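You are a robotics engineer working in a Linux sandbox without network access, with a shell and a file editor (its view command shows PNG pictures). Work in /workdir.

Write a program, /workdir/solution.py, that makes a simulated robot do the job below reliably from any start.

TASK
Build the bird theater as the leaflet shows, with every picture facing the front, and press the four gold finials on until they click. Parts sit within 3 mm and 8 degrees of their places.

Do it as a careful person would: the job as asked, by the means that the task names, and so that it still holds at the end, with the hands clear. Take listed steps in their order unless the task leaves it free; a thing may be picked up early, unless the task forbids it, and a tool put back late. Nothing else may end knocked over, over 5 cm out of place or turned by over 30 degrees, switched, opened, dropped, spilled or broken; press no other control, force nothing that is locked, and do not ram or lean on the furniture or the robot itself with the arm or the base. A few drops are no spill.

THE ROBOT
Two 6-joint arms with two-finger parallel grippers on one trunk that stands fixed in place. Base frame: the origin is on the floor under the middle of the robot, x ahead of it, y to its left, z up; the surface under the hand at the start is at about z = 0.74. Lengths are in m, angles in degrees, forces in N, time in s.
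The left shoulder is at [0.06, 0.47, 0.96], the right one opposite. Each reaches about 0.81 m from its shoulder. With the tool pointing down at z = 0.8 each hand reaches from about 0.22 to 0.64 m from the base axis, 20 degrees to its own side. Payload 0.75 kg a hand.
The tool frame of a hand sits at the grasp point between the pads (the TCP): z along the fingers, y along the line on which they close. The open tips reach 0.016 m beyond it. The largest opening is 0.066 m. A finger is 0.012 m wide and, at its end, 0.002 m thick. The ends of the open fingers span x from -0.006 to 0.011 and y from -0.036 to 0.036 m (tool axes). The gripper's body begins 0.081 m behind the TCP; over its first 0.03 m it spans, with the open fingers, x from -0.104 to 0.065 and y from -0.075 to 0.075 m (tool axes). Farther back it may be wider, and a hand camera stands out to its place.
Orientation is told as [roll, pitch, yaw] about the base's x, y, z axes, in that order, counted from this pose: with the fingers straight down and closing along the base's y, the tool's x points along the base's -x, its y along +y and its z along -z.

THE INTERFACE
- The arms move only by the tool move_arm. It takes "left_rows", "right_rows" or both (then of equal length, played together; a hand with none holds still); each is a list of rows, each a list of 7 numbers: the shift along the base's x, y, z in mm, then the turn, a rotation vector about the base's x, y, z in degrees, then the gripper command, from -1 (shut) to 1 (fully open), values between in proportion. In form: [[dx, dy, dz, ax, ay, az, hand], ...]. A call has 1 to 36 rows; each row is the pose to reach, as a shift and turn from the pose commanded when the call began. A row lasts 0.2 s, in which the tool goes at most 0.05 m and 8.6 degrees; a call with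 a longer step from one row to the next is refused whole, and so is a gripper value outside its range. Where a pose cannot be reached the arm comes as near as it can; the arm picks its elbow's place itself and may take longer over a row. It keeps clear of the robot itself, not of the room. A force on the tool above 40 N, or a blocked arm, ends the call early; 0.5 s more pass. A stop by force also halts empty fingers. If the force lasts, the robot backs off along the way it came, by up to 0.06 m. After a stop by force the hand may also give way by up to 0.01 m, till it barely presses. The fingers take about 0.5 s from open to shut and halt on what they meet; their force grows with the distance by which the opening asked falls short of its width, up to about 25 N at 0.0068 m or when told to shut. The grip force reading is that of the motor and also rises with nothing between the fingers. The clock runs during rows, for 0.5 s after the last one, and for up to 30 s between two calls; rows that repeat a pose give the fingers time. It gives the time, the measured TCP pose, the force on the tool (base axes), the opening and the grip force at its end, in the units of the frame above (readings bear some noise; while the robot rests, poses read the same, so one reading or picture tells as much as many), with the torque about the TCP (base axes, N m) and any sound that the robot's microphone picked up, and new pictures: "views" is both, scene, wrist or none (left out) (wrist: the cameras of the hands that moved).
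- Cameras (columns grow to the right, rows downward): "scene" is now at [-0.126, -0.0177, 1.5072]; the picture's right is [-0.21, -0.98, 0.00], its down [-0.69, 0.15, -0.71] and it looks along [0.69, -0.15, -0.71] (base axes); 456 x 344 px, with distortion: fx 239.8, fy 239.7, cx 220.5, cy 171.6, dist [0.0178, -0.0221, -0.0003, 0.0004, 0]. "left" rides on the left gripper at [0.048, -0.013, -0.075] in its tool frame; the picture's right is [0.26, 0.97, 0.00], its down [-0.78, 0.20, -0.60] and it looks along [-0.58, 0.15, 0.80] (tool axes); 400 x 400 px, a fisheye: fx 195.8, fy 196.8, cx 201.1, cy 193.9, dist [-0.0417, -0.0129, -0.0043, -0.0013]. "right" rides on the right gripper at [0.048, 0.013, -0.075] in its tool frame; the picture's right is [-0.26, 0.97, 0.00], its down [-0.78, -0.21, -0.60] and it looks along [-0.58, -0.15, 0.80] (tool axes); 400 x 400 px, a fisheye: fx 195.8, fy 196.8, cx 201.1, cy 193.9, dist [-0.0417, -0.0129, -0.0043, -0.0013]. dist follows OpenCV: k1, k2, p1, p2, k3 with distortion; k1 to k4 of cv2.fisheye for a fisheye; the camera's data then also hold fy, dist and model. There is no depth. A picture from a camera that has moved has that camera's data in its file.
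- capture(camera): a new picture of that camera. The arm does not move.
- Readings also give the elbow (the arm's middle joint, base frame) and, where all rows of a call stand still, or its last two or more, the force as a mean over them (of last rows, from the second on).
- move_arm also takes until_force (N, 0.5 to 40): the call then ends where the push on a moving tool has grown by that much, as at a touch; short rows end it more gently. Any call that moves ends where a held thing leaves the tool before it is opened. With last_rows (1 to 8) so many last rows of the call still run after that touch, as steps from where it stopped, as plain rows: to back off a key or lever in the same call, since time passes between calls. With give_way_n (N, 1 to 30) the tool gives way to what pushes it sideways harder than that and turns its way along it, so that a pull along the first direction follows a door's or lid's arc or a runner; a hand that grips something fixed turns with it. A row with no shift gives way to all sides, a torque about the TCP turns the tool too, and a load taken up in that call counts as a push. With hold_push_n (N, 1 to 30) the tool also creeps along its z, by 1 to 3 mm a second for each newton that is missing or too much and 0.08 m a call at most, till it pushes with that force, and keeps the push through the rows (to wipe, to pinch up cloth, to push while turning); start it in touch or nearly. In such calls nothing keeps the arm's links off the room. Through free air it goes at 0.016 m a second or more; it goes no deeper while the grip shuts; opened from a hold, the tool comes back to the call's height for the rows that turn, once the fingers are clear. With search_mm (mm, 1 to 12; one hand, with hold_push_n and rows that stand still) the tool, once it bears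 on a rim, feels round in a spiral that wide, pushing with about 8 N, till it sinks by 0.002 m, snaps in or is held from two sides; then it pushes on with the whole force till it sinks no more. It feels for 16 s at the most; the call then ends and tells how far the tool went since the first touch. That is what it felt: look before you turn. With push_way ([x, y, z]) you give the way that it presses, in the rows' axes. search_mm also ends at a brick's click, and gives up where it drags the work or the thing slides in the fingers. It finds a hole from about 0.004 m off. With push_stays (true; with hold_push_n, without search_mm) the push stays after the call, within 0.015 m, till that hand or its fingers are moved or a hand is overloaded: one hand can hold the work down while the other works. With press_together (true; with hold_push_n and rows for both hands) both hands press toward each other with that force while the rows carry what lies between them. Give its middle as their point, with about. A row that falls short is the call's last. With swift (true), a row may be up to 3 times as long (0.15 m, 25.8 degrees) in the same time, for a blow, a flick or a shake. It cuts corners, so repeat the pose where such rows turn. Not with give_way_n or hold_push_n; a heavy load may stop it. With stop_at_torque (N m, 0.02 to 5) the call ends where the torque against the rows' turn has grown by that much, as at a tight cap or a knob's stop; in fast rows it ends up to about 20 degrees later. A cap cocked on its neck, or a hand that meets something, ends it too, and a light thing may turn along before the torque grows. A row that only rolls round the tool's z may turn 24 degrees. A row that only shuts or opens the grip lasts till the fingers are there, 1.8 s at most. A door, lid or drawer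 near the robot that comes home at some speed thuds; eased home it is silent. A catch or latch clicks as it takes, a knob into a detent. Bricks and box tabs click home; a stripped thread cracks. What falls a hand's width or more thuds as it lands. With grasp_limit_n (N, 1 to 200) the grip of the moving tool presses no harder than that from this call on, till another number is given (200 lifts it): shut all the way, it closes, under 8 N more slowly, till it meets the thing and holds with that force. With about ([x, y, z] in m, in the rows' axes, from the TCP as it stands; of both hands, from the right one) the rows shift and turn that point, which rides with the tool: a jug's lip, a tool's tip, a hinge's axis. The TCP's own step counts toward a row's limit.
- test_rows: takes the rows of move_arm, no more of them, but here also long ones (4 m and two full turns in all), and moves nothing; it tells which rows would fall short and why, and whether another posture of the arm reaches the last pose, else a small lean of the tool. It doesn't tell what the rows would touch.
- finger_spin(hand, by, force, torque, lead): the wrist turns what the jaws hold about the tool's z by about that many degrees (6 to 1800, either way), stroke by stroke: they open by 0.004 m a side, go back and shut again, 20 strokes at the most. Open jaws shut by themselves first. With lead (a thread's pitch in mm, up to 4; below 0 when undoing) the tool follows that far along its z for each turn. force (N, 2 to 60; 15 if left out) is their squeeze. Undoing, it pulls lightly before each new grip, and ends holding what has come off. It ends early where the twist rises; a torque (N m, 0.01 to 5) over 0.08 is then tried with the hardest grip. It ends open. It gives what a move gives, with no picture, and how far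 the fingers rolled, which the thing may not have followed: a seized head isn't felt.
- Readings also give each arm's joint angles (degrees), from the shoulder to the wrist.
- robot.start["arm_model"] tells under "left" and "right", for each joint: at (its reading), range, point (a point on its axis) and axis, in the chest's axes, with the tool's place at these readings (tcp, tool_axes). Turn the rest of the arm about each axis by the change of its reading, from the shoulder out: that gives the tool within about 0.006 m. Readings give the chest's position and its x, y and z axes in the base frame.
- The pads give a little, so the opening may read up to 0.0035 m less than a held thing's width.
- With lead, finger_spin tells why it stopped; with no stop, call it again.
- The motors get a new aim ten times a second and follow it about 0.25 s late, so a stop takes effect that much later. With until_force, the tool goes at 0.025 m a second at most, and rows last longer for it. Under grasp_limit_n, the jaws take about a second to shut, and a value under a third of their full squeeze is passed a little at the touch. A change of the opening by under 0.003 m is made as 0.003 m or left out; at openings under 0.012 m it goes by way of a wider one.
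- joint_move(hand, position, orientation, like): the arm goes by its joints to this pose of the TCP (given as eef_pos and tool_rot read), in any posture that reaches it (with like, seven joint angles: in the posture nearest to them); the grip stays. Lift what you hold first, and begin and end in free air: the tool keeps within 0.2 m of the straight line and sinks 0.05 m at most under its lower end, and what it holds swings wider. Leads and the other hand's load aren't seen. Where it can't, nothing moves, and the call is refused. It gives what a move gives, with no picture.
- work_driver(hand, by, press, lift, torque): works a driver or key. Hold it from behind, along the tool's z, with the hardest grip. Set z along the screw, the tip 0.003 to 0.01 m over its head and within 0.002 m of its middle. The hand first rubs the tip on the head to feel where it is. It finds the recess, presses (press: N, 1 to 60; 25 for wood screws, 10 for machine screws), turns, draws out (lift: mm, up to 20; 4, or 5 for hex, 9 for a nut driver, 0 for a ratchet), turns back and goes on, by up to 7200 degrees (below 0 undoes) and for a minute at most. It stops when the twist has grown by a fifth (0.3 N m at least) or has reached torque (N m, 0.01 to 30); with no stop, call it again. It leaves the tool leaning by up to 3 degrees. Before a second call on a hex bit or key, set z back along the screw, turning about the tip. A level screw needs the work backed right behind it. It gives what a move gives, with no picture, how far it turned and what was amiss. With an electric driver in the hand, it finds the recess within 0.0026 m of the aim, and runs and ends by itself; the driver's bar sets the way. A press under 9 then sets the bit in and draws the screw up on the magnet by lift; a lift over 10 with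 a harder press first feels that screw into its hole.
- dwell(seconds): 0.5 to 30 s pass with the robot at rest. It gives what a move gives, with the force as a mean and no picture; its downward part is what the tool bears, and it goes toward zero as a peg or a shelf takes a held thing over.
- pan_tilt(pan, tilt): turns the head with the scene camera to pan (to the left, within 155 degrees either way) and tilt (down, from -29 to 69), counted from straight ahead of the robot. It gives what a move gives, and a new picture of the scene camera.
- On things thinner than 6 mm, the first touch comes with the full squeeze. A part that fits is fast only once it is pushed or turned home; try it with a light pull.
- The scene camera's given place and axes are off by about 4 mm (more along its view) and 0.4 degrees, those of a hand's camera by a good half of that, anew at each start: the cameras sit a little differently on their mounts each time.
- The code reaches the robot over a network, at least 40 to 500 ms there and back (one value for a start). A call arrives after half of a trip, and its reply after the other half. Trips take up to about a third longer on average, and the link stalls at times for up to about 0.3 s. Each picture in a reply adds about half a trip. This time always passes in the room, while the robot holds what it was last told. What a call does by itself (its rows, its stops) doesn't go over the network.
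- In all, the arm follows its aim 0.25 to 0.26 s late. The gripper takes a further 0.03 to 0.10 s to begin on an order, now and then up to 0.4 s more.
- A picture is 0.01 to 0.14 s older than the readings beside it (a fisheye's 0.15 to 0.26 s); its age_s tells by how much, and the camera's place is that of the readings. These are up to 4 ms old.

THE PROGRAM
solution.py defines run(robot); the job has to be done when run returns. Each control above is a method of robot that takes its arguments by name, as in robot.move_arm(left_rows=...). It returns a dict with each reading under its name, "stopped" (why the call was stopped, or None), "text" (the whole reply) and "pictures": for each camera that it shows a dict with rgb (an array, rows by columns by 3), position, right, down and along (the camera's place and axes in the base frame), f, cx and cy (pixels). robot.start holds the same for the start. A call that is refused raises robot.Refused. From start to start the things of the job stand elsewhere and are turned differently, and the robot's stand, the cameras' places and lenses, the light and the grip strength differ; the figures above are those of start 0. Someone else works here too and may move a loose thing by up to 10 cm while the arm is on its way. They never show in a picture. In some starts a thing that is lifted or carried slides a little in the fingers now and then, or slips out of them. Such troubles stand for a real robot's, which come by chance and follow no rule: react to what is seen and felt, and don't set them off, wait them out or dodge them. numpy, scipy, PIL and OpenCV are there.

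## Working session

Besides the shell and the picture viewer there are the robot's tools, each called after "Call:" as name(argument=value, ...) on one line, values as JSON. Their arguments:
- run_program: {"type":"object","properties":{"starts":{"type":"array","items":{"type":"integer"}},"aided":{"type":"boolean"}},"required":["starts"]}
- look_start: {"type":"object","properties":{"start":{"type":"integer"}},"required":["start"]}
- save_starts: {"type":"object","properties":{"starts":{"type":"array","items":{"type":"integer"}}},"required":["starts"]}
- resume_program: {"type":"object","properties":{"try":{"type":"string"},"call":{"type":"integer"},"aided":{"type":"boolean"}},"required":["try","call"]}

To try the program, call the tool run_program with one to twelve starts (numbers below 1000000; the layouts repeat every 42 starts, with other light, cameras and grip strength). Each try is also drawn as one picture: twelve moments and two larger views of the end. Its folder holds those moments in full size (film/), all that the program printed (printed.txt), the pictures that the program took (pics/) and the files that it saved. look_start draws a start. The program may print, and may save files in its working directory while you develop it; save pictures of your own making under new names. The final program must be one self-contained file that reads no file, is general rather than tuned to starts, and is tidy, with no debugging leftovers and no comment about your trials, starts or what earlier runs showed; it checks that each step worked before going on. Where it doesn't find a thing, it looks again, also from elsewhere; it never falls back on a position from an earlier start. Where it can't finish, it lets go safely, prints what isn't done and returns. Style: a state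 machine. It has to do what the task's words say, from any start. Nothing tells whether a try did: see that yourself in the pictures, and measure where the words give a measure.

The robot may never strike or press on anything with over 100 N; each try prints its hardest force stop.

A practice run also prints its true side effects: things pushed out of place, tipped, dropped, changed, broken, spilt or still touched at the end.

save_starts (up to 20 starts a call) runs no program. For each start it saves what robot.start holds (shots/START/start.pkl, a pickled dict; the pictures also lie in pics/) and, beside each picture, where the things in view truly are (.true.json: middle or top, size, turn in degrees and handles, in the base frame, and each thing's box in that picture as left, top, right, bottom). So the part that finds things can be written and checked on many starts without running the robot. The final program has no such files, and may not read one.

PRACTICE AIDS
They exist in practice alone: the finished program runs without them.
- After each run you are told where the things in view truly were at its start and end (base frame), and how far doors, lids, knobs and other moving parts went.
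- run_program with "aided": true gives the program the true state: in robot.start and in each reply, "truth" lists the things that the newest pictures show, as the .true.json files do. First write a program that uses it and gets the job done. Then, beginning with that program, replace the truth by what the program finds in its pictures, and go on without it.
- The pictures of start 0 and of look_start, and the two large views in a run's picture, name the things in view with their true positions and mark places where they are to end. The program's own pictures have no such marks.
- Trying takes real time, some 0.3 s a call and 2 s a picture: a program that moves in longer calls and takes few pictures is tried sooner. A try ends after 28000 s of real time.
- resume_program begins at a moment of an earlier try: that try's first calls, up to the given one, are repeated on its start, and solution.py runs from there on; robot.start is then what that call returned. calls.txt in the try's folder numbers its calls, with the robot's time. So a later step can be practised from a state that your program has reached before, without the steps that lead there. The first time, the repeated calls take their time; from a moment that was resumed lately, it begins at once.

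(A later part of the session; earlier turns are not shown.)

```bash
cd /workdir/dev; cat src/50_arm.py src/30_kit.py
```

```text
# ---------------------------------------------------------------------------------------------
# The arms
# ---------------------------------------------------------------------------------------------
class Trouble(Exception):
    """A step did not go as it should."""


WIDE_OPEN = 66


def hand_at(point, yaw, tilt=0.0):
    """The tool's pose with its fingertips at a point, leaning toward the yaw's side, camera behind."""
    return shift(*point) @ turn(Z, yaw) @ turn(Y, 180 - tilt) @ shift(*-FINGERTIP)


def camera_pose(picture):
    u, _, vt = np.linalg.svd(np.stack([picture['right'], picture['down'], picture['along']], 1))
    return pose(u @ vt, np.array(picture['position']) * 1000)


class Servo:
    """Knows how far past a joint's goal the aim has to lie to get it through friction and sag."""
    STRAY = np.array([0.1, 0.12, 0.14, 0.12, 0.14, 0.15]) * DEG
    SCATTER = np.array([0.06, 0.07, 0.08, 0.08, 0.08, 0.1]) * DEG
    STIFFNESS = np.array([100, 330, 520, 55, 220, 15])

    def __init__(self, q):
        self.belief = Belief()
        self.aim = shift(z=8) @ forward(q)[0]
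        self.aim_error = Unknown(self.belief, np.zeros(6), spread((2, 2, 4), 1))
        self.sag = Unknown(self.belief, np.array([0, -0.16, -0.12, -0.6, -0.3, 0]) * DEG,
                           np.array([0.01, 0.04, 0.05, 0.3, 0.3, 0.01]) * DEG)
        self.friction = Unknown(self.belief, np.ones(6), np.array([0.4, 0.15, 0.2, 0.4, 0.4, 0.4]))
        self.stray = Unknown(self.belief, np.zeros(6), self.STRAY)

    def bearing(self, q, newtons):
        """The aim at which the tool, standing on something, pushes straight down with that force."""
        give = -newtons / 1000 * tool_jacobian(*forward(q)[:2])[2] / self.STIFFNESS
        return q + give + self.lead(q, np.clip(give / (0.3 * DEG), -1, 1))

    @staticmethod
    def band(load):
        return np.array([0.16, 0.45 + 0.09 * abs(load[1]), 0.47, 0.17, 0.22, 0.17]) * DEG

    def lead(self, q, way):
        """Aim minus angle for joints that move (way +-1) or are to stay (way 0)."""
        load = forward(q)[2]
        return self.sag.value * load + self.stray.value + way * self.friction.value * self.band(load)

    def learn(self, aimed, way, q, travel):
        """Takes in where the joints came to rest after a free move."""
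        self.stray.fade(np.exp(-travel / (25 * DEG) - 0.02), self.STRAY)
        T, twists, load = forward(q)
        by_aim = np.linalg.solve(tool_jacobian(T, twists) + 1e-3 * np.eye(6),
                                 np.block([[np.eye(3), np.zeros((3, 3))], [np.zeros((3, 3)), T[:3, :3]]]))
        slopes = np.hstack([-by_aim, np.diag(load), np.diag(way * self.band(load)), np.eye(6)])
        measurement = slopes, aimed - q - self.lead(q, way), self.SCATTER / np.maximum(np.abs(way) ** 4, 0.01)
        if self.belief.surprise(*measurement) > 6:
            self.doubt_aim()
        self.belief.measure(*measurement)
        error, self.aim_error.value = self.aim_error.value, np.zeros(6)
        self.aim = shift(*error[:3]) @ self.aim @ exp(np.r_[0, 0, 0, error[3:]])

    def doubt_aim(self):
        self.aim_error.loosen(spread(4, 0.8))

    def lose_aim(self, q):
        """After a stop the robot aims at about where it stands."""
        self.aim = forward(q)[0]
        self.aim_error.reset(np.zeros(6), spread(6, 1.2))


class Arm:
    """One arm: its readings, its estimated errors, its camera and the rows that take it somewhere."""
    PLAY = np.array([0.035, 0.035, 0.04, 0.06, 0.06, 0.06]) * DEG

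    def __init__(self, belief, side, start):
        self.belief, self.side, self.sign = belief, side, 1 if side == 'left' else -1
        self.base = Body(belief, 'shoulder', None, SHOULDER[side], spread(3, 0.3))
        self.offsets = Unknown(belief, np.zeros(6), np.array([1, 1, 1, 2.5, 2.5, 3]) * DEG)
        self.flex = Unknown(belief, np.zeros(6), np.array([0.001, 0.03, 0.05, 0.6, 0.6, 0.001]) * DEG)
        self.play = Unknown(belief, np.zeros(6), self.PLAY)
        self.q = None
        self.read(start)
        picture = start['pictures'][side]
        mount = inv(SHOULDER[side] @ forward(self.q)[0]) @ camera_pose(picture)
        self.camera, self.lens = Body(belief, 'camera', self, mount, spread(2.3, 0.2)), Lens(picture)
        self.servo, self.grip, self.held = Servo(self.q), WIDE_OPEN, None

    def read(self, reply):
        """Takes the joint angles from a reply, refined by the tool pose in it."""
        q = np.delete(reply[self.side + '_joint angles'], 2) * JOINT_SIGNS[self.side] * DEG
        told = pose(Rotation.from_euler('xyz', reply[self.side + '_tool_rot'], degrees=True).as_matrix(),
                    np.array(reply[self.side + '_eef_pos']) * 1000) @ turn(Y, 180)
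        T, twists, _ = forward(q)
        weights = 1 / spread(0.1, 0.05)
        rows = np.vstack([tool_jacobian(T, twists) * weights[:, None], np.eye(6) / (0.04 * DEG)])
        misses = np.r_[difference(SHOULDER[self.side] @ T, told) * weights, np.zeros(6)]
        q = q + np.linalg.lstsq(rows, misses, rcond=None)[0]
        self.travel = 0 if self.q is None else np.abs(q - self.q).max()
        self.play.fade(np.exp(-self.travel / (4 * DEG) - 0.03), self.PLAY)
        self.q, self.opening, self.push = q, reply[self.side + '_opening'] * 1000, norm(reply[self.side + '_ft_force'])

    def error(self, q):
        """True minus read joint angles."""
        return self.offsets.value + self.play.value + self.flex.value * forward(q)[2]

    def pose_at(self, q):
        return self.base.pose @ forward(q + self.error(q))[0]

    @property
    def pose(self):
        return self.pose_at(self.q)

    def locate(self):
        base, slopes = self.base.locate()
        T, twists, load = forward(self.q + self.error(self.q))
        slopes[:, self.offsets.span] = slopes[:, self.play.span] = twists = adjoint(base) @ twists
        slopes[:, self.flex.span] = twists * load
        return base @ T, slopes

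    def joints_for(self, T, near=None):
        """The readings at which the tool truly has this pose, or None."""
        near = np.array([0, 0, 1.5, 0, 1.5, 0]) if near is None else near
        q = inverse(inv(self.base.pose) @ T, near)
        if q is None:
            return None
        q = q - self.error(q)
        return q if (q > JOINT_RANGE[0]).all() and (q < JOINT_RANGE[1]).all() else None

    def reach(self, T, near=None):
        q = self.joints_for(T, near)
        if q is None:
            raise Trouble('the %s arm cannot reach there' % self.side)
        return q

    def line(self, goal, pace, start=None):
        """Joint angles, row by row, along the straight line to a pose. pace: mm a row."""
        q = self.q if start is None else start
        begin = self.pose_at(q)
        change = difference(begin, goal)
        path = []
        for part in eased(max(norm(change[:3]) / pace, norm(change[3:]) / DEG / min(5.5, pace / 3))):
            q = self.reach(displaced(begin, part * change), q)
            path.append(q)
        return path

    @staticmethod
    def swing(start, end, pace):
        """Joint angles, row by row, for turning all joints evenly."""
        poses = [forward(start + part * (end - start))[0] for part in np.linspace(0, 1, 9)]
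        steps = np.array([difference(a, b) for a, b in zip(poses, poses[1:])])
        rows = 8 * max(norm(steps[:, :3], axis=1).max() / pace, norm(steps[:, 3:], axis=1).max() / (6.5 * DEG))
        return [start + part * (end - start) for part in eased(rows)]

    def trim(self, goal, point, weights):
        """Joint angles that bring a point of the tool nearer to its goal. Since a joint never stops
        just where it should, only those are moved that gain more than they scatter."""
        T, twists, _ = forward(self.q + self.error(self.q))
        twists, T = adjoint(self.base.pose) @ twists, self.base.pose @ T
        miss = difference(T @ shift(*point), goal @ shift(*point)) * weights
        slopes = tool_jacobian(T @ shift(*point), twists) * weights[:, None]
        options = []
        for chosen in itertools.product((0, 1), repeat=6):
            some = slopes * chosen
            step = np.linalg.solve(some.T @ some + np.eye(6), some.T @ miss)
            options.append((norm(some @ step - miss) ** 2 + ((some * Servo.SCATTER) ** 2).sum(), step))
        return self.q + min(options, key=lambda option: option[0])[1]

    def rows(self, path, hold):
        """Aims for a path: first the slack is taken up, and last, unless they are to hold against a
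        load, the joints are relieved so that they do not creep on. Also gives the way of each joint."""
        steps = np.diff([self.q] + path, axis=0)
        ways, way = [], np.zeros(6)
        for step in steps:
            way = np.clip(way + step / (0.02 * DEG), -1, 1)
            ways.append(way)
        goals = [(self.q, ways[0])] + list(zip(path, ways)) + [(path[-1], way)] * 2 + [(path[-1], way * hold)]
        return [q + self.servo.lead(q, w) for q, w in goals], way

    def finger_poses(self, T, opening):
        return [(s, T @ shift(y=s * max(opening, 0) / 2)) for s in (1, -1)]

    def things(self, T=None):
        """The solids of the hand."""
        T = self.pose if T is None else T
        return [(PALM + [CAMERA_HOUSING], T)] + [(FINGER[s], at) for s, at in self.finger_poses(T, self.opening)]

    def forearm(self, q):
        return self.base.pose @ forearm_pose(q)

    def points(self, T, opening):
        """Points all over the hand."""
        return np.vstack([apply(T, PALM_POINTS)] + [apply(at, FINGER_POINTS * [1, s, 1])
                                                    for s, at in self.finger_poses(T, opening)])

    def find_fingers(self, rgb):
        """Learns from the fingers' outline how the camera sits on the hand."""
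        points, tangents = [], []
        for s, at in self.finger_poses(np.eye(4), self.opening):
            corners = apply(at, FINGER_OUTLINE * [1, s, 1])
            for a, b, parts in zip(corners, corners[1:], (10, 4, 12)):
                points += [a + part * (b - a) for part in (np.arange(parts) + 1) / (parts + 1)]
                tangents += [s * (b - a)] * parts
        grey, mount = cv2.GaussianBlur(rgb.mean(2), (0, 0), 0.7), self.camera.local.value
        for reach in (16, 10, 6, 3):
            seen = apply(inv(mount), points)
            pixels = self.lens.project(seen)
            normals = (self.lens.project(seen + 1e-3 * np.array(tangents) @ mount[:3, :3]) - pixels)[:, ::-1] * [-1, 1]
            normals /= norm(normals, axis=1, keepdims=True)
            steps = np.arange(-reach - 3, reach + 3.1, 0.5)
            shades = sample(grey, along(pixels, normals, steps))
            rise = shades[:, 2:] - shades[:, :-2]
            score = rise[:, 4:-4] * (shades[:, :-10] < 85)
            each, k = np.arange(len(points)), score.argmax(1) + 4
            shifts = steps[k + 1] + 0.5 * summit(rise[each, k - 1], rise[each, k], rise[each, k + 1])
            slopes, step = -self.lens.slope(seen, normals), np.zeros(6)
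            prior = np.diag(spread(2.3, 0.2) ** -2.0)
            for width in (reach, reach / 3, 0.7, 0.5):
                weights = (score.max(1) > 14) / (1 + ((shifts - slopes @ step) / width) ** 2) ** 2
                step = np.linalg.solve(slopes.T * weights @ slopes / 0.25 + prior,
                                       slopes.T * weights @ shifts / 0.25 - prior @ log(inv(self.camera.local.value) @ mount))
            shifts += slopes @ log(inv(self.camera.local.value) @ mount)
            mount = mount @ exp(step)
        if weights.sum() < 0.4 * len(points):
            return False
        by_state = np.zeros((len(points), len(self.belief.cov)))
        by_state[:, self.camera.local.span] = slopes
        self.belief.measure(by_state, shifts, 0.6 / np.sqrt(weights + 1e-6))
        return True


def eased(rows):
    """Fractions of a way, one for each row, with a gentle start and end."""
    count = max(1, int(np.ceil(rows)))
    speeds = np.r_[0.5, np.ones(count - 1), 0.5] if count > 1 else np.ones(1)
    return np.cumsum(speeds) / speeds.sum()


class Rig:
    """The robot and what it has seen: moves the arms, takes pictures and keeps the belief up to date."""

    def __init__(self, robot):
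        self.robot, self.belief = robot, Belief()
        self.left, self.right = self.arms = [Arm(self.belief, side, robot.start) for side in ('left', 'right')]
        self.head = Body(self.belief, 'head', None, np.eye(4), spread(5, 0.5))
        self.head_lens = Lens(robot.start['pictures']['scene'])
        self.board = Body(self.belief, 'board', None, shift(500, 0, BOARD_TOP), spread(1, 1))
        self.floor = Body(self.belief, 'floor', self.board, np.eye(4), spread((0.4, 0.4, 0.1), (0.05, 0.05, 0.3)))
        self.bodies, self.views, self.heard = {'board': self.board, 'floor': self.floor}, [], ''
        for name in ['green card', 'yellow card', 'brown card', 'red card', 'sky card', *SLOTS, 'roof', *WALLS, *FINIALS]:
            self.bodies[name] = Body(self.belief, name, self.board, np.eye(4), spread(1, 1))
            self.bodies[name].lost = True

    def send(self, aims, **options):
        """Plays joint aims, given for each arm that is to move."""
        count, rows = max(map(len, aims.values())), {}
        for arm, path in aims.items():
            poses = [forward(q)[0] for q in path + path[-1:] * (count - len(path))]
            rows[arm.side + '_rows'] = [(difference(arm.servo.aim, T) / spread(1, 1)).tolist() + [arm.grip / 33 - 1]
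                                        for T in poses]
            arm.servo.aim = poses[-1]
        reply = self.robot.move_arm(**rows, **options)
        self.heard += reply.get('heard', '')
        for arm in self.arms:
            arm.read(reply)
            if reply['stopped']:
                arm.servo.doubt_aim()
        cut_short = [arm for arm in aims if reply['stopped'] or arm.side + ' hand out of reach' in reply['text']]
        for arm in cut_short:
            arm.servo.lose_aim(arm.q)
        if cut_short:
            raise Trouble(reply['stopped'] or 'an arm fell short')

    def move(self, paths, free=True, hold=False, **options):
        """Follows a joint path with each arm. free: nothing but the arm's own friction is in the way."""
        for first in range(0, max(map(len, paths.values())), 32):
            plans = {arm: arm.rows(path[first:first + 32], hold) for arm, path in paths.items() if path[first:]}
            self.send({arm: aims for arm, (aims, _) in plans.items()}, **options)
            for arm, (aims, way) in plans.items():
                if free:
                    arm.servo.learn(aims[-2], way, arm.q, arm.travel)

    def set_grip(self, openings):
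        """Opens or shuts the fingers while the arms stand still."""
        for arm, opening in openings.items():
            arm.grip = opening
        self.send({arm: [arm.q + arm.servo.lead(arm.q, 0)] * 4 for arm in openings})

    def settle(self, arm, goal, point=FINGERTIP, within=0.5, weights=1 / spread((1, 1, 1.5), 0.8), tries=6):
        """Corrects the arm in free air until a point of the tool is at its goal. Gives the last miss."""
        for _ in range(tries):
            miss = norm(difference(arm.pose @ shift(*point), goal @ shift(*point)) * weights)
            q = arm.trim(goal, point, weights)
            if miss < within or np.abs(q - arm.q).max() < 1e-9:
                break
            self.move({arm: [q]})
        return norm(difference(arm.pose @ shift(*point), goal @ shift(*point)) * weights)

    def picture(self, arm):
        return self.robot.capture(camera=arm.side)['pictures'][arm.side]['rgb'].astype(np.float32)

    def observe(self, lens, rgb, camera):
        """Fits the belief to a picture, and keeps the picture for searching."""
        hands = [thing for arm in self.arms for thing in arm.things()]
        report = self.belief.observe(lens, rgb, camera, [body for body in self.bodies.values() if not body.lost], hands)
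        to_board = inv(self.board.pose)
        self.views.append(View(lens, rgb, to_board @ camera.pose, [(solids, to_board @ T) for solids, T in hands]))
        return report

    def known(self, but=None):
        """The poses on the board of the things that are not lost."""
        to_board = inv(self.board.pose)
        return {name: to_board @ body.pose for name, body in self.bodies.items() if name != but and not body.lost}

    def look_from_head(self, pan, seek):
        """Looks at the board with the scene camera. seek: the board may be far from where it is thought to be."""
        picture = self.robot.pan_tilt(pan=pan, tilt=52)['pictures']['scene']
        rgb = picture['rgb'].astype(np.float32)
        self.head.place(None, camera_pose(picture), spread(5, 0.5))
        if seek:
            T, score = find_board(self.head_lens, rgb, self.head.pose, self.known(), self.board.pose)
            if score < 0.3:
                raise Trouble('the board is not to be seen')
            self.board.place(None, T, spread((6, 6, 0.3), (0.05, 0.2, 1.5)))
        self.observe(self.head_lens, rgb, self.head)

    def look(self, arm, rgb=None):
        """Looks with a hand's camera. If the board does not fit the picture, it is sought anew."""
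        rgb = self.picture(arm) if rgb is None else rgb
        for again in (False, True):
            if again:
                self.look_from_head(0, seek=True)
            report = self.observe(arm.lens, rgb, arm.camera)
            if report['board'][0] < 100 or report['board'][1] > 0.22:
                return report
            self.views.pop()
        raise Trouble('the board is not where it was')

    def search(self, name):
        return Search(self.views, self.known(but=name), name)


# ---------------------------------------------------------------------------------------------
# The kit. The board's frame lies on its top under the middle of the floor; a part's frame lies
# in the middle of its underside, turned as in the finished theater.
# ---------------------------------------------------------------------------------------------
TABLE, TAN, WALNUT = (165, 170, 168), (190, 165, 128), (165, 122, 95)
BOARD_TOP = 750
CORNERS = [(1, 1), (-1, 1), (1, -1), (-1, -1)]
SEAT, FLOOR_TOP, WALL_TOP, ROOF_TOP, POST_TOP = 4, 14, 100, 104, 115
POST_X, POST_Y = 55, 67
FINIAL_RADIUS, FINIAL_LENGTH = 8.25, 22
RACK = (-110, -195)
RACK_SLOTS = [(-110, -135), (-110, -195), (-110, -255)]
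STANDS = [(95, 165), (35, 300), (-10, 165), (-90, 300), (-115, 165)]
SLOTS = {'robin': (10.5, -12), 'flower': (-10.5, 26), 'fern': (-31.5, -30)}
GROOVES = {'sky card': 42, 'green card': 21, 'yellow card': 0, 'brown card': -21, 'red card': -42}
WALLS = {'wall 1': shift(0, -POST_Y, FLOOR_TOP), 'wall 2': shift(0, POST_Y, FLOOR_TOP) @ turn(Z, 180)}
FINIALS = ['finial 1', 'finial 2', 'finial 3', 'finial 4']
CARD_BACK = (240, 205, 145)


def both(half, middle=0.0):
    return middle - half, middle + half


def board_solids():
    solids = [box(both(150), both(370), (-10, 0), (140, 110, 70), TAN),
              box(both(13, RACK[0]), both(85, RACK[1]), (0, 14), (170, 135, 75), (250, 215, 155)),
              box((-145, -125), both(52), (-1, 0.02), (255, 245, 180))]
    solids += [box(both(2, x), both(8.6, y), (13, 14.02), (70, 50, 20)) for x, y in RACK_SLOTS]
    for x, y in STANDS:
        solids += [box(both(9, x), both(30, y), (0, 20), (150, 120, 65), (235, 205, 155)),
                   box(both(11.7, x), both(30, y), (0, SEAT), (150, 120, 65), (200, 175, 130))]
    for a, b in CORNERS:
        solids += [box((a * x, a * 76.5), (b * y, b * 90.5), (0, 6), (90, 55, 40), (140, 105, 88))
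                   for x, y in ((68.5, 58.5), (44.5, 82.5))]
    return solids


def floor_solids():
    solids = [box(both(68), both(82), (0, FLOOR_TOP), (90, 55, 40), WALNUT),
              box((-68.02, -67), both(35), (3, 12), (130, 120, 85))]
    solids += [lathe(a * POST_X, b * POST_Y, [(3, FLOOR_TOP), (3, POST_TOP - 4), (1, POST_TOP)], (235, 190, 120))
               for a, b in CORNERS]
    for (x, y), colour in zip(SLOTS.values(), [(255, 150, 75), (180, 135, 225), (135, 185, 90)]):
        solids.append(box(both(2, x), both(8.6, y), (FLOOR_TOP - 1, FLOOR_TOP + 0.02), (30, 18, 12)))
        solids += [lathe(x, dot, [(3.65, FLOOR_TOP - 1), (3.65, FLOOR_TOP + 0.05)], colour) for dot in both(13.5, y)]
    return solids


def wall_solids():
    pine = dict(colour=(205, 165, 100), faces=[(Z, (255, 238, 185))])
    solids = [box(both(63), (-7, 4), (0, 86), **pine), box(both(44), (-7.02, -6), (10, 76), (215, 205, 155))]
    for left in np.arange(-63, 63, 21):
        solids.append(Solid([(x, y, z) for z, gap in ((0, 1.5), (79, 1.5), (86, 3.6)) for y in (4, 9)
                             for x in (left + gap * (left > -63), left + 21 - gap * (left < 42))], **pine))
    solids += [box(both(1.5, x), (4, 8), (0, 79), (50, 32, 12)) for x in GROOVES.values()]
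    return solids + [lathe(x, 0, [(3.55, 85), (3.55, 86.02)], (60, 42, 18)) for x in both(POST_X)]


def card_solids(colour, window=None):
    def frame(points):
        return (np.abs((points[:, 1:] - (0, 43)) / window) ** 2.6).sum(1) > 1

    rim = np.minimum(np.array(colour) * 1.3 + 20, 255)
    return [box(both(1), both(62), (0, 85), colour, faces=[(X, CARD_BACK), (Z, rim)], keep=window and frame)]


def oval(y, z, half_width, half_height):
    return [(y + half_width * np.cos(a), z + half_height * np.sin(a)) for a in np.arange(16) * np.pi / 8]


def cutout_solids(rim, stem_colour, stem_top, *figure):
    foot = [(stem_colour, itertools.product(both(8), (0, 12))), (stem_colour, itertools.product(both(5), (12, stem_top)))]
    return [Solid([(x, y, z) for y, z in outline for x in both(1.5)], rim, [(X, CARD_BACK), (-X, colour)])
            for colour, outline in foot + list(figure)]


def roof_solids():
    return [box(both(66), both(80), (0, 4), (30, 60, 65), (80, 138, 138)),
            box(both(44), both(54), (1, 4.02), (250, 246, 220)),
            box(both(8.5), both(22), (4, 22), (110, 70, 45), (150, 105, 80))
            ] + [lathe(a * POST_X, b * POST_Y, [(3.8, 1), (3.8, 4.02)], (100, 85, 65)) for a, b in CORNERS]


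def finial_solids():
    dome = [(FINIAL_RADIUS * np.cos(a), 14 + 8 * np.sin(a)) for a in np.array([0, 11, 23, 36, 52, 76]) * DEG]
    return [lathe(0, 0, [(FINIAL_RADIUS, 0)] + dome, (225, 175, 62), sides=24),
            lathe(0, 0, [(3.5, -0.02), (3.5, 1)], (70, 45, 10), sides=8)]


SOLIDS = {
    'board': board_solids(), 'floor': floor_solids(), 'roof': roof_solids(),
    'sky card': card_solids((165, 188, 200)) + [box((-1.02, 0), both(61.9), (0.1, 25), (90, 115, 58))],
    'green card': card_solids((72, 112, 50), (34, 23)),
    'yellow card': card_solids((195, 150, 38), (40, 26)), 'brown card': card_solids((118, 71, 35), (46.5, 27.5)),
    'red card': card_solids((122, 38, 32), (49.5, 31)),
    'robin': cutout_solids((130, 85, 50), (85, 50, 25), 37, ((130, 65, 30), oval(-8, 56, 6.3, 6.3)),
                           ((110, 60, 30), [(14, 34), (15, 36), (7, 50), (-2, 55), (-12, 48), (-8, 39)])),
    'flower': cutout_solids((100, 130, 72), (40, 60, 25), 28, ((105, 72, 118), oval(0, 38.3, 13.8, 13.8))),
    'fern': cutout_solids((75, 110, 60), (40, 60, 25), 20, ((78, 103, 40), oval(0, 33, 10, 16))),
    **dict.fromkeys(WALLS, wall_solids()), **dict.fromkeys(FINIALS, finial_solids())}

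# The hand, in its tool frame. A finger's y counts from its pad.
BLACK = (20, 20, 20)
FINGERTIP = np.array([3.5, 0, 16.5])
FINGER_OUTLINE = np.array([[14.34, 13.3, -10], [8.92, 0.58, 17.95], [-0.87, 0.11, 16.73], [-15.66, 4.14, -25]])
FINGER_SECTIONS = [((-1, 9), (0, 1.5), 16.7), ((-10.5, 14.4), (2.5, 13.4), -10), ((-18, 19), (4, 21), -30),
                   ((-28, 29), (4, 27), -50), ((-24, 24), (4, 27), -81)]
FINGER = {s: [Solid([(x, s * y, z) for xs, ys, z in pair for x in xs for y in ys], BLACK)
              for pair in zip(FINGER_SECTIONS, FINGER_SECTIONS[1:])] for s in (1, -1)}
PALM = [box(both(28), both(76), (-110, -81), BLACK), box((-104, -28), both(32), (-140, -84), BLACK),
        box(both(34), both(34), (-230, -110), BLACK)]
CAMERA_HOUSING = box((43, 65), both(24), (-95, -71), BLACK)
FOREARM_BOX = box((-30, FOREARM + 30), both(45), both(35), BLACK)
FOREARM_POINTS = FOREARM_BOX.surface(20)
FINGER_POINTS = np.vstack([solid.surface(4) for solid in FINGER[1]])
PALM_POINTS = np.vstack([solid.surface(6) for solid in PALM + [CAMERA_HOUSING]])
```

```bash
cd /workdir/dev; cat src/45_search.py; cat harness.py; cat e13.py; cat mk
```

```text
# ---------------------------------------------------------------------------------------------
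# Searching a picture for a thing whose place is not known
# ---------------------------------------------------------------------------------------------
def flat_poses(xs, ys, yaws, rest=np.eye(4)):
    """All poses on a grid, for a thing that rests in a given way."""
    poses = np.repeat([turn(Z, yaw) @ rest for yaw in yaws], len(xs) * len(ys), axis=0)
    poses[:, :2, 3] += np.tile(list(itertools.product(xs, ys)), (len(yaws), 1))
    return poses


def skin(solids, count):
    """About so many points on a thing's outside, with their normals, their colours and the area of each."""
    edges = [np.diff(solid.triangles, axis=1) for solid in solids]
    areas = [norm(np.cross(e[:, 0], e[:, 1]), axis=1) / 2 for e in edges]
    random, found, each = np.random.default_rng(0), [], np.concatenate(areas).sum() / count
    for solid, area in zip(solids, areas):
        triangles = solid.triangles[random.choice(len(area), round(area.sum() / each), p=area / area.sum())]
        points = np.einsum('nk,nkc->nc', random.dirichlet(np.ones(3), len(triangles)), triangles)
        faces = (points @ solid.normals.T - solid.offsets).argmax(1)
        outside = np.min([other.distance(points + 0.01 * solid.normals[faces]) for other in solids], axis=0) > 0
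        outside &= solid.keep(points) if solid.keep else True
        found.append(np.hstack([points, solid.normals[faces], solid.colours[faces]])[outside])
    return np.hsplit(random.permutation(np.vstack(found)), 3) + [each]


def moved_points(poses, points):
    return points @ poses[:, :3, :3].transpose(0, 2, 1) + poses[:, None, :3, 3]


def find_board(lens, rgb, eye, known, best):
    """The pose, near a guess, at which the colours of the board, of the known things on it and of the
    table around it agree best with a picture, and how well."""
    things = [([box(both(186), both(410), (-12, -10), TABLE)], np.eye(4))] + [(SOLIDS[name], T) for name, T in known.items()]
    drawn, nearness, owners = draw(lens, inv(best) @ eye, things)
    v, u = 4 * np.array(np.nonzero(owners[::4, ::4] >= 0))
    points = apply(inv(best) @ eye, lens.rays(np.stack([u, v], 1)) / nearness[v, u, None])
    colours, weights = drawn[v, u], 1 + 3.0 * (owners[v, u, None] > 1)
    image, free = cv2.GaussianBlur(tones(rgb), (0, 0), 1.5), free_of_robot(rgb)
    for reach, pitch, yaws in ((240, 20, (-10, 0, 10)), (20, 5, (-6, -4, -2, 0, 2, 4, 6))):
        grid = np.arange(-reach, reach + 1, pitch)
        poses, scores = best @ flat_poses(grid, grid, yaws), []
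        for some in np.array_split(poses, len(poses) // 200):
            pixels = lens.project(moved_points(inv(eye) @ some, points))
            w = weights * sample(free, pixels)[..., None] + 1e-6
            a, b = [c - (c * w).sum(1, keepdims=True) / w.sum(1, keepdims=True)
                    for c in (np.clip(sample(image, pixels) - tones(colours.mean(0)), -4, 4), tones(colours)[None])]
            scores.append((w * a * b).sum((1, 2)) / np.sqrt((w * a * a).sum((1, 2)) * (weights * b * b).sum((1, 2))))
        best, score = poses[np.concatenate(scores).argmax()], np.concatenate(scores).max()
    return best, score


def tones(rgb):
    """Colours, counted from the board's, on a scale on which one step is about what light and shade do."""
    tone = np.log((np.asarray(rgb) + 20) / (np.array(TAN) + 20)) @ OPPONENT.T
    chroma = norm(tone[..., 1:], axis=-1, keepdims=True) + 1e-6
    return np.concatenate([tone[..., :1] / 0.22, tone[..., 1:] * np.log1p(chroma / 0.16) / (0.3 * chroma)], -1).astype(np.float32)


def unlike(seen, expected):
    return 1 - np.exp(-((seen - expected) ** 2).sum(-1) / 8)


class View:
    """A picture, with the camera's pose and the hands' solids counted from the board."""

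    def __init__(self, lens, rgb, eye, hands):
        self.lens, self.rgb, self.eye, self.hands, self.free = lens, rgb, eye, hands, free_of_robot(rgb)
        self.drawn = self.nearness = self.usable = self.seen = self.plain = self.strange = None

    def expect(self, known):
        """Finds the pixels that the known things do not account for."""
        things = [(SOLIDS[name], T) for name, T in known.items()]
        self.drawn, self.nearness, owners = draw(self.lens, self.eye, things + self.hands)
        self.usable = self.free & (owners < len(things))
        self.seen = tones(cv2.GaussianBlur(balanced(self.rgb, self.drawn, self.usable & (owners >= 0)), (0, 0), 0.7))
        self.plain = tones(cv2.GaussianBlur(self.drawn, (0, 0), 1.1))
        self.strange = unlike(self.seen, self.plain)

    def skim(self, name, poses, count):
        """For many poses of a part, judged by some points on it: the pixels that it accounts for, and its size."""
        points, normals, colours, area = SKINS[name]
        area *= max(1, len(points) / count)
        points, normals, colours = [values[:count].astype(np.float32) for values in (points, normals, colours)]
        layers, rates = np.dstack([self.seen, self.strange]), []
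        for some in np.array_split(poses.astype(np.float32), len(poses) * len(points) // 100000 + 1):
            local = inv(self.eye).astype(np.float32) @ some
            seen = moved_points(local, points)
            far, pixels = norm(seen, axis=2), self.lens.project(seen)
            size = np.maximum(-((normals @ local[:, :3, :3].transpose(0, 2, 1)) * seen).sum(2), 0) / far ** 3
            size *= sample(self.usable, pixels) * (sample(self.nearness, pixels, cv2.INTER_NEAREST) * (far - 8) < 1)
            size *= (np.abs(pixels / (self.lens.width, self.lens.height) - 0.5) < 0.5).all(2)
            expected, shown = tones(colours * (0.72 + 0.28 * (some[:, 2, :3] @ normals.T))[..., None]), sample(layers, pixels)
            rates.append([(size * (shown[..., 3] - unlike(shown[..., :3], expected))).sum(1), size.sum(1)])
        return np.hstack(rates) * area * self.lens.focal[0] ** 2

    def weigh(self, name, T):
        """By how many pixels a part makes the drawing more like the picture, and by how many it could."""
        rgb, nearness, _ = draw(self.lens, self.eye, [(SOLIDS[name], T)])
        x, y, width, height = cv2.boundingRect(cv2.dilate((nearness > self.nearness).astype(np.uint8), np.ones((13, 13))))
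        if not width:
            return 0.0, 0.0
        crop = np.s_[y:y + height, x:x + width]
        drawn = np.where((nearness > self.nearness)[crop][..., None], rgb[crop], self.drawn[crop])
        drawn, plain = [tones(cv2.GaussianBlur(image, (0, 0), 1.1)) for image in (drawn, self.drawn[crop])]
        gain = unlike(self.seen[crop], plain) - unlike(self.seen[crop], drawn)
        return (gain * self.usable[crop]).sum(), (unlike(drawn, plain) * self.usable[crop]).sum()


Find = namedtuple('Find', 'gain presence pose')     # presence: from -1, surely not there, to 1, surely there
Fit = namedtuple('Fit', 'score pose')
PRESENT = 0.22


def agreement(reports, presence):
    """One figure for how well a part's edges and colours agree with some pictures."""
    counts, shares = np.array(reports).T
    return counts @ shares / (counts.sum() + 3) + 0.4 * presence


class Search:
    """Looks for a part in some views. All poses count from the board."""

    def __init__(self, views, known, name):
        self.views, self.known, self.name = views, known, name
        for view in views:
            view.expect(known)

    def weigh(self, T):
        gain, worth = np.sum([view.weigh(self.name, T) for view in self.views], axis=0)
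        return Find(gain, gain / (worth + 10), T)

    def skim(self, poses, count):
        gains, sizes = np.array([view.skim(self.name, poses, count) for view in self.views]).transpose(1, 0, 2)
        weights = 1 / np.sqrt(sizes + 30)
        sizes = (sizes * weights).sum(0)
        return (gains * weights).sum(0) / (sizes + 0.5 * np.median(sizes) + 2)

    def climb(self, T, pitch, angle):
        """The best pose near a given one, for a part that stays flat on what it lies on."""
        for part in (0.6, 0.4, 0.2, 0.1):
            steps = np.arange(-1, 2) * part
            poses = shift(*T[:3, 3]) @ flat_poses(steps * pitch, steps * pitch, steps * angle) @ pose(T[:3, :3])
            T = poses[self.skim(poses, 300).argmax()]
        return T

    def fit(self, T, sigma, frame):
        """The pose fitted to the edges in the two views that show most of the part."""
        belief = Belief()
        bodies = [Body(belief, name, None, known, spread(0.3, 0.2)) for name, known in self.known.items()]
        part, eye = Body(belief, self.name, None, T, spread(0.1, 0.1)), Body(belief, 'camera', None, np.eye(4), spread(1, 1))
        part.local.loosen(sigma, frame)
        reports = []
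        for view in sorted(self.views, key=lambda view: view.weigh(self.name, T)[1])[-2:]:
            eye.place(None, view.eye, spread(0.5, 0.1))
            reports.append(belief.observe(view.lens, view.rgb, eye, bodies + [part], view.hands)[self.name])
        return Fit(agreement(reports, self.weigh(part.pose).presence), part.pose)

    def among(self, poses):
        return max(map(self.weigh, poses), key=lambda find: find.gain)

    def likeliest(self, poses, count):
        poses = poses[np.argsort(-self.skim(poses, 12 if self.name in FINIALS else 30))[:300]]
        return poses[np.argsort(-self.skim(poses, 200))[:count]]

    def resting(self, rest, turns, xs, ys):
        """The best poses in which the part rests on the board in one way: it and its look-alike."""
        pitch, angle = (7, 30) if self.name in FINIALS else (18, 15)
        poses = flat_poses(np.arange(*xs, pitch), np.arange(*ys, pitch), range(0, turns, angle), rest)
        T = self.among([self.climb(T, pitch, angle) for T in self.likeliest(poses, 5)]).pose
        middle, sigma = T @ level_frame(self.name, T), spread((3, 3, 0), (0, 0, angle / 3 * (turns > 1)))
        twins = [middle @ turn(Z, yaw) @ inv(middle) @ T for yaw in (0, 90 if self.name == 'roof' else 180)[:turns]]
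        return [self.fit(twin, sigma, level_frame(self.name, twin)).pose for twin in twins]

    def on_board(self, xs=both(145), ys=both(365)):
        """The part's pose in a stand or the rack, or else lying free."""
        finds = [self.among(SEATS[self.name])] if self.name in SEATS else []
        if not finds or finds[0].presence < PRESENT:
            finds += [self.among(self.resting(rest, turns, xs, ys)) for rest, turns in RESTS[self.name]]
        return max(finds, key=lambda find: find.gain)

    def in_hand(self, T, tips):
        """The pose of a part that may have slid and turned between the fingertips."""
        slides = np.array([shift(x, 0, z) @ turn(Y, angle) for x in range(-15, 16, 3) for z in range(-9, 22, 3)
                           for angle in range(-40, 41, 5)])
        poses = [shift(z=z) @ T for z in (0, 5, -5, -10, -15, -20)] + list(self.likeliest(tips @ slides @ inv(tips) @ T, 2))
        return first_or_better([self.fit(P, spread((2, 0.2, 2), (0.5, 3, 0.5)), inv(P) @ tips) for P in poses])

    def in_guides(self, T, highest):
        """The pose of a part that sits at its goal or has stuck above it."""
        return first_or_better([self.fit(shift(z=z) @ T, spread((1, 1, 2), 1.5), shift(*MIDDLES[self.name]))
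                                for z in np.arange(0, highest + 1, 5)])


def first_or_better(fits):
    """The first fit, unless another is clearly better."""
    best = max(fits, key=lambda fit: fit.score)
    return best if best.score > fits[0].score + 0.05 else fits[0]


def level_frame(name, T):
    """A frame in a part's middle that has the axes of what the part's pose counts from."""
    return pose(T[:3, :3].T, MIDDLES[name])


def resting(name, turned):
    """The pose of a part that lies on the board, turned so, with its middle over the origin."""
    corners = apply(turned, np.vstack([solid.corners for solid in SOLIDS[name]]))
    return shift(*-apply(turned, MIDDLES[name])[:2], -corners[:, 2].min()) @ turned


SKINS = {name: skin(solids, 900 if name in WALLS else 350) for name, solids in SOLIDS.items() if name != 'board'}
MIDDLES = {name: (points.min(0) + points.max(0)) / 2 for name, (points, *_) in SKINS.items()}
SEATS = {name: [shift(x, y, SEAT) @ turn(Z, yaw) for x, y in seats for yaw in (0, 180)]
         for names, seats in ((GROOVES, STANDS), (SLOTS, RACK_SLOTS)) for name in names}
RESTS = {name: [(resting(name, turned), turns) for turned, turns in rests] for names, rests in (
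    (['roof'], [(np.eye(4), 180)]),
    (WALLS, [(np.eye(4), 180)]),
    ([*GROOVES, *SLOTS], [(turn(Y, 90), 360), (turn(Y, -90), 360)]),
    (FINIALS, [(np.eye(4), 1), (turn(Y, 90), 180)])) for name in names}

# ---- development harness (not part of the final program) ----
import pickle, sys, time, os, io, traceback
np.set_printoptions(precision=2, suppress=True, linewidth=200)
class _P(pickle.Pickler):
    def persistent_id(self, o):
        if isinstance(o, Lens): return ('lens', o.focal, o.middle, o.dist, o.fisheye, o.height, o.width)
        if isinstance(o, _Robot): return ('robot',)
    def reducer_override(self, o):
        return NotImplemented
_LENS = {}
class _U(pickle.Unpickler):
    robot = None
    def find_class(self, m, n):
        if n == 'Dev' and n not in globals(): n = 'Builder'
        return globals()[n] if n in globals() and not m.startswith(('numpy', 'scipy', 'builtins')) else super().find_class(m, n)
    def persistent_load(self, p):
        if p[0] == 'robot': return self.robot
        k = (tuple(p[1]), tuple(p[2]))
        if k not in _LENS:
            _LENS[k] = Lens(dict(f=p[1][0], fy=p[1][1], cx=p[2][0], cy=p[2][1], dist=p[3], model='fisheye' if p[4] else 'radial', rgb=np.zeros((p[5], p[6], 3))))
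        return _LENS[k]
def _dump(o, path):
    import types
    m = sys.modules.setdefault(Lens.__module__, types.ModuleType(Lens.__module__))
    for k, v in list(globals().items()):
        if isinstance(v, type) and v.__module__ == Lens.__module__: setattr(m, k, v)
    with open(path, 'wb') as f: _P(f).dump(o)
def _load(path, robot=None):
    with open(path, 'rb') as f:
        u = _U(f); u.robot = robot; return u.load()
class _Robot:
    def __init__(s, r): s.r = r; s.start = r.start; s.Refused = r.Refused; s.n = 0; s.t = 0; s.last = r.start; s.truth = r.start.get('truth'); s.log = []
    def __getattr__(s, k):
        def call(**kw):
            r = getattr(s.r, k)(**kw); s.n += 1; s.t = r.get('t', s.t)
            if 't' in r: s.last = r
            if r.get('truth'): s.truth = r['truth']
            s.log.append((s.n, k, kw, {a: b for a, b in r.items() if a != 'pictures'}))
            extra = [l for l in r.get('text', '').split('\n') if l and not l.startswith(('t:', 'left_', 'right_', 'chest', 'head pan', 'left joints', 'right joints')) and 'picture' not in l and k != 'capture']
            if extra or r.get('stopped'): note('  REPLY', r.get('stopped'), extra)
            return r
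        return call
_R = None; _OUT = None; _K = [0]
def note(*a):
    print('[%d %.0fs]' % ((_R.n, _R.t) if _R else (0, 0)), *a, file=_OUT, flush=True)
_observe = Rig.observe
def _logged(self, lens, rgb, camera, *a, **k):
    if _R is None: return _observe(self, lens, rgb, camera, *a, **k)
    side = camera.carrier.side if camera.carrier else 'head'
    _dump((self, lens, rgb.astype(np.uint8), camera, _R.truth), 'obs/%04d.pkl' % _R.n)
    T0 = inv(camera.pose) @ self.bodies['board'].pose; t = time.process_time()
    rep = _observe(self, lens, rgb, camera, *a, **k)
    d = log(inv(camera.pose) @ self.bodies['board'].pose @ inv(T0))
    note('  look', side, 'jump %.1fmm %.2fdeg %.1fs' % (norm(d[:3]), norm(d[3:]) / DEG, time.process_time() - t), ' '.join('%s:%d/%.2f' % (n.replace(' card', '').replace('inial ', '').replace(' wall', 'W'), c, f) for n, (c, f) in rep.items() if c > 8))
    return rep
Rig.observe = _logged
def truth(name):
    return [(np.array(t['centre']) * 1000, t['yaw'], t['tilt']) for t in (_R.truth or []) if name in t['name']]
def run(robot):
    global _R, _OUT
    _OUT = open('out.txt', 'w'); os.makedirs('obs', exist_ok=True); os.makedirs('snap', exist_ok=True)
    _R = _Robot(robot)
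    try: main(_R)
    except Exception:
        note(traceback.format_exc()); print(traceback.format_exc()[-400:])
    finally:
        pickle.dump(_R.log, open('log.pkl', 'wb'))
_move = Rig.move
def _checked(self, paths, **k):
    if _R is not None and self.home is not None:
        for arm, path in paths.items():
            if len(path) < 14 or not k.get('free', True): continue
            best = min((gap(self.outline(arm, arm.pose_at(path[i])), self.things() + self.room()), i) for i in list(range(0, len(path), 3)) + [len(path) - 1])
            if best[0] < 4: note('  CLEAR', arm.side, 'things %.0f@%d of %d' % (best + (len(path),)))
    return _move(self, paths, **k)
Rig.move = _checked
_guide = Worker.guide
def _guided(self, arm, goal, offsets, **k):
    offsets = list(offsets); h = _guide(self, arm, goal, offsets, **k)
    note('  guide', len(offsets), 'to %.1f' % offsets[-1][2], six(inv(goal) @ arm.held.pose), self.robot.last[arm.side + '_ft_force'], arm.opening); return h
Worker.guide = _guided
def snap(o, name):
    _dump(o, 'snap/%s_%d.pkl' % (name, _R.n)); note('SNAP', name)
def six(T): return log(T) / spread(1, 1)
Rig.__getstate__ = lambda self: {**self.__dict__, 'views': [], 'considered': {}}
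_weigh = Search.among
def _among(self, poses):
    f = _weigh(self, poses); self.last = f; return f
_on = Search.on_board
def _on_board(self, *a):
    t = time.process_time(); f = _on(self, *a)
    if _R is not None: note('  FIND', self.name, 'gain %.0f presence %.2f' % f[:2], apply(f.pose, MIDDLES[self.name]), 'x', f.pose[:3, 0], 'z', f.pose[:3, 2], '%.1fs' % (time.process_time() - t))
    return f
Search.on_board = _on_board
_TN={'robin':'robin','flower':'flower','fern':'fern','roof':'roof','sky card':'sky','green card':'green','yellow card':'yellow','brown card':'brown','red card':'red c'}
def err(w, part):
    T = _R.truth or []
    for t in T:
        if t['name'] == 'theater floor': _K[1:] = [np.array(t['centre'])]
    if len(_K) < 2: return ''
    c = apply(part.pose, MIDDLES[part.name]) - apply(w.floor.pose, (0, 0, 57.5))
    ts = [(np.array(t['centre']) - _K[1]) * 1000 for t in T if _TN.get(part.name, 'wall' if 'wall' in part.name else 'finial') in t['name']]
    if not ts: return 'err ?'
    e = c - min(ts, key=lambda t: norm(t - c))
    return ('BADERR' if norm(e) > 4 else 'err') + ' %.1f %.1f %.1f' % tuple(e)
_agree = agreement
def agreement(reports, presence):
    _K[0] = _agree(reports, presence); return _K[0]
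_confirm = Builder.confirm
def _confirmed(self, least):
    try: return _confirm(self, least)
    finally: note('  CONFIRM', self.part.name, '%.2f' % _K[0], err(self, self.part))
Builder.confirm = _confirmed
_fob = first_or_better
def first_or_better(fits):
    r = _fob(fits)
    if _R is not None: note('  FITS' if r is fits[0] else '  REFIT', ' '.join('%.2f' % f.score for f in fits))
    return r
_hold = Builder.check_hold
def _held(self, doubt):
    try: return _hold(self, doubt)
    finally: note('  HOLD', self.part.name, six(inv(self.grasp.tool) @ inv(self.part.local.value)).round(1), err(self, self.part))
Builder.check_hold = _held
_judge = Builder.judge
def judge(self):
    middle = shift(*MIDDLES[self.step.name])
    note('  PLACED', self.step.name, six(inv(self.step.goal @ middle) @ self.part.local.value @ middle).round(1), err(self, self.part)); return _judge(self)
Builder.judge = judge
_troubled = Builder.troubled
def _tr(self, trouble, remedy):
    note('TROUBLE', self.troubles + 1, trouble); return _troubled(self, trouble, remedy)
Builder.troubled = _tr
_bear = Worker.bear_down
def _bearing(self, arm, most):
    n = _R.n; r = _bear(self, arm, most); note('  PRESS', self.clicked(), 'calls', _R.n - n, [l[3][arm.side + '_ft_force'] for l in _R.log[n - _R.n - 1:]][-2:-1]); return r
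Worker.bear_down = _bearing
_learn = Servo.doubt_aim
def _doubt(self):
    if _R is not None: note('  DOUBT')
    return _learn(self)
Servo.doubt_aim = _doubt
_close = Worker.closeness
def _closeness(self, paths):
    t = time.process_time(); r = _close(self, paths)
    if r > 0 and _R is not None: note('  NEAR', [len(p) for p in paths.values()], '%.0f' % r, '%.1fs' % (time.process_time() - t))
    return r
Worker.closeness = _closeness
_fb = find_board
def find_board(*a):
    r = _fb(*a)
    if _R is not None: note('  BOARD', r[0][:3, 3], r[1])
    return r
def drive(w,state):
    while state:
        name=state.__name__
        if name in('choose','engage','press','recover'): snap(w,name+'_'+(w.step.name.replace(' ','') if w.todo else 'end'))
        t=time.process_time()
        try: state=state()
        except (Trouble,w.robot.Refused) as e: state=w.troubled(e,w.recover)
        note('STATE',name,'took %.1f'%(time.process_time()-t),w.step.name if w.todo else '',(w.arm.side,*six(w.grasp.tool).round().astype(int).tolist()) if name=='choose' and w.grasp else '')
RESUME=None
def main(robot):
    if RESUME:
        w=_load(RESUME,robot); drive(w,getattr(w,os.path.basename(RESUME).split('_')[0]))
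    else:
        w=Builder(robot); drive(w,w.survey)
#!/bin/bash
# mk [experiment files]: builds /workdir/solution.py with the harness, and dev/lib.py for offline use
cd /workdir/dev; cat src/*.py harness.py > lib.py; cat lib.py "$@" > ../solution.py; python3 -m py_compile ../solution.py
```

```bash
cd /workdir/runs; for r in 025_start*; do grep -B3 "PLACED .*card" $r/out.txt | grep "FITS\|REFIT\|PLACED" | paste - - | sed "s/^/$r /" | grep "REFIT\|red" | cut -c1-190; done
```

```text
025_start106 [313 795s]   FITS 0.42 0.43 0.38 0.27 0.25 0.17	[313 795s]   PLACED red card [ 0.1  0.1  0.4 -0.1  0.8 -0.3] err -0.9 1.3 0.5
025_start115 [308 725s]   FITS 0.35 0.38 0.36 0.16 0.12 0.11	[308 725s]   PLACED red card [ 0.   0.1  0.  -0.3  0.7 -0.2] err -1.0 1.1 -0.5
025_start122 [314 788s]   FITS 0.37 0.38 0.35 0.17 0.15 0.16	[314 788s]   PLACED red card [ 0.2  0.2  1.1  0.1  0.8 -0.3] err -0.8 1.4 1.1
025_start128 [307 822s]   FITS 0.40 0.41 0.39 0.24 0.20 0.20	[307 822s]   PLACED red card [-0.   0.1  0.1 -0.2  0.6 -0.5] err -1.0 0.1 0.2
025_start129 [307 758s]   FITS 0.39 0.41 0.36 0.18 0.17 0.14	[307 758s]   PLACED red card [-0.4  0.2 -0.1 -0.4  0.5 -0.3] err -0.4 0.3 -0.2
025_start130 [327 825s]   FITS 0.42 0.42 0.40 0.20 0.18 0.19	[327 825s]   PLACED red card [-0.2  0.1  0.6  0.   0.9  0.3] err -1.2 -0.5 0.5
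025_start132 [308 752s]   FITS 0.37 0.38 0.36 0.19 0.15 0.14	[308 752s]   PLACED red card [-0.2 -0.   0.7 -0.2  0.9 -0.4] err -1.2 1.1 0.7
025_start134 [350 891s]   FITS 0.37 0.41 0.38 0.16 0.14 0.15	[350 891s]   PLACED red card [-0.2  0.   0.3 -0.2  0.4 -0.4] err -0.2 1.0 0.1
025_start135 [299 718s]   REFIT 0.31 0.40 0.38 0.15 0.10 0.10	[299 718s]   PLACED red card [-0.6  0.4  4.4 -0.6 -0.1 -0. ] BADERR -0.6 0.6 4.4
025_start137 [323 786s]   FITS 0.36 0.38 0.35 0.19 0.16 0.13	[323 786s]   PLACED red card [-0.4  0.1 -0.  -0.1  0.4 -0.3] err -0.4 1.2 0.1
025_start138 [320 863s]   REFIT 0.35 0.40 0.37 0.18 0.16 0.16	[320 863s]   PLACED red card [-0.3  0.3  5.1 -0.5  0.1 -0.3] BADERR -0.3 1.4 5.1
025_start138 [348 931s]   REFIT 0.23 0.39 0.37 0.16 0.15 0.15	[348 931s]   PLACED red card [-0.   0.   5.9 -0.6  0.5 -0.6] BADERR -1.0 1.1 5.9
025_start138 [377 1000s]   FITS 0.33 0.32 0.37 0.15 0.11 0.11	[377 1000s]   PLACED red card [-0.2 -0.   0.1  0.1 -0.4 -0.4] err -0.2 0.1 0.1
025_start139 [322 759s]   FITS 0.42 0.42 0.39 0.20 0.17 0.20	[322 759s]   PLACED red card [ 0.1  0.3  0.5 -0.   0.6 -0.5] err 0.1 0.4 0.1
```

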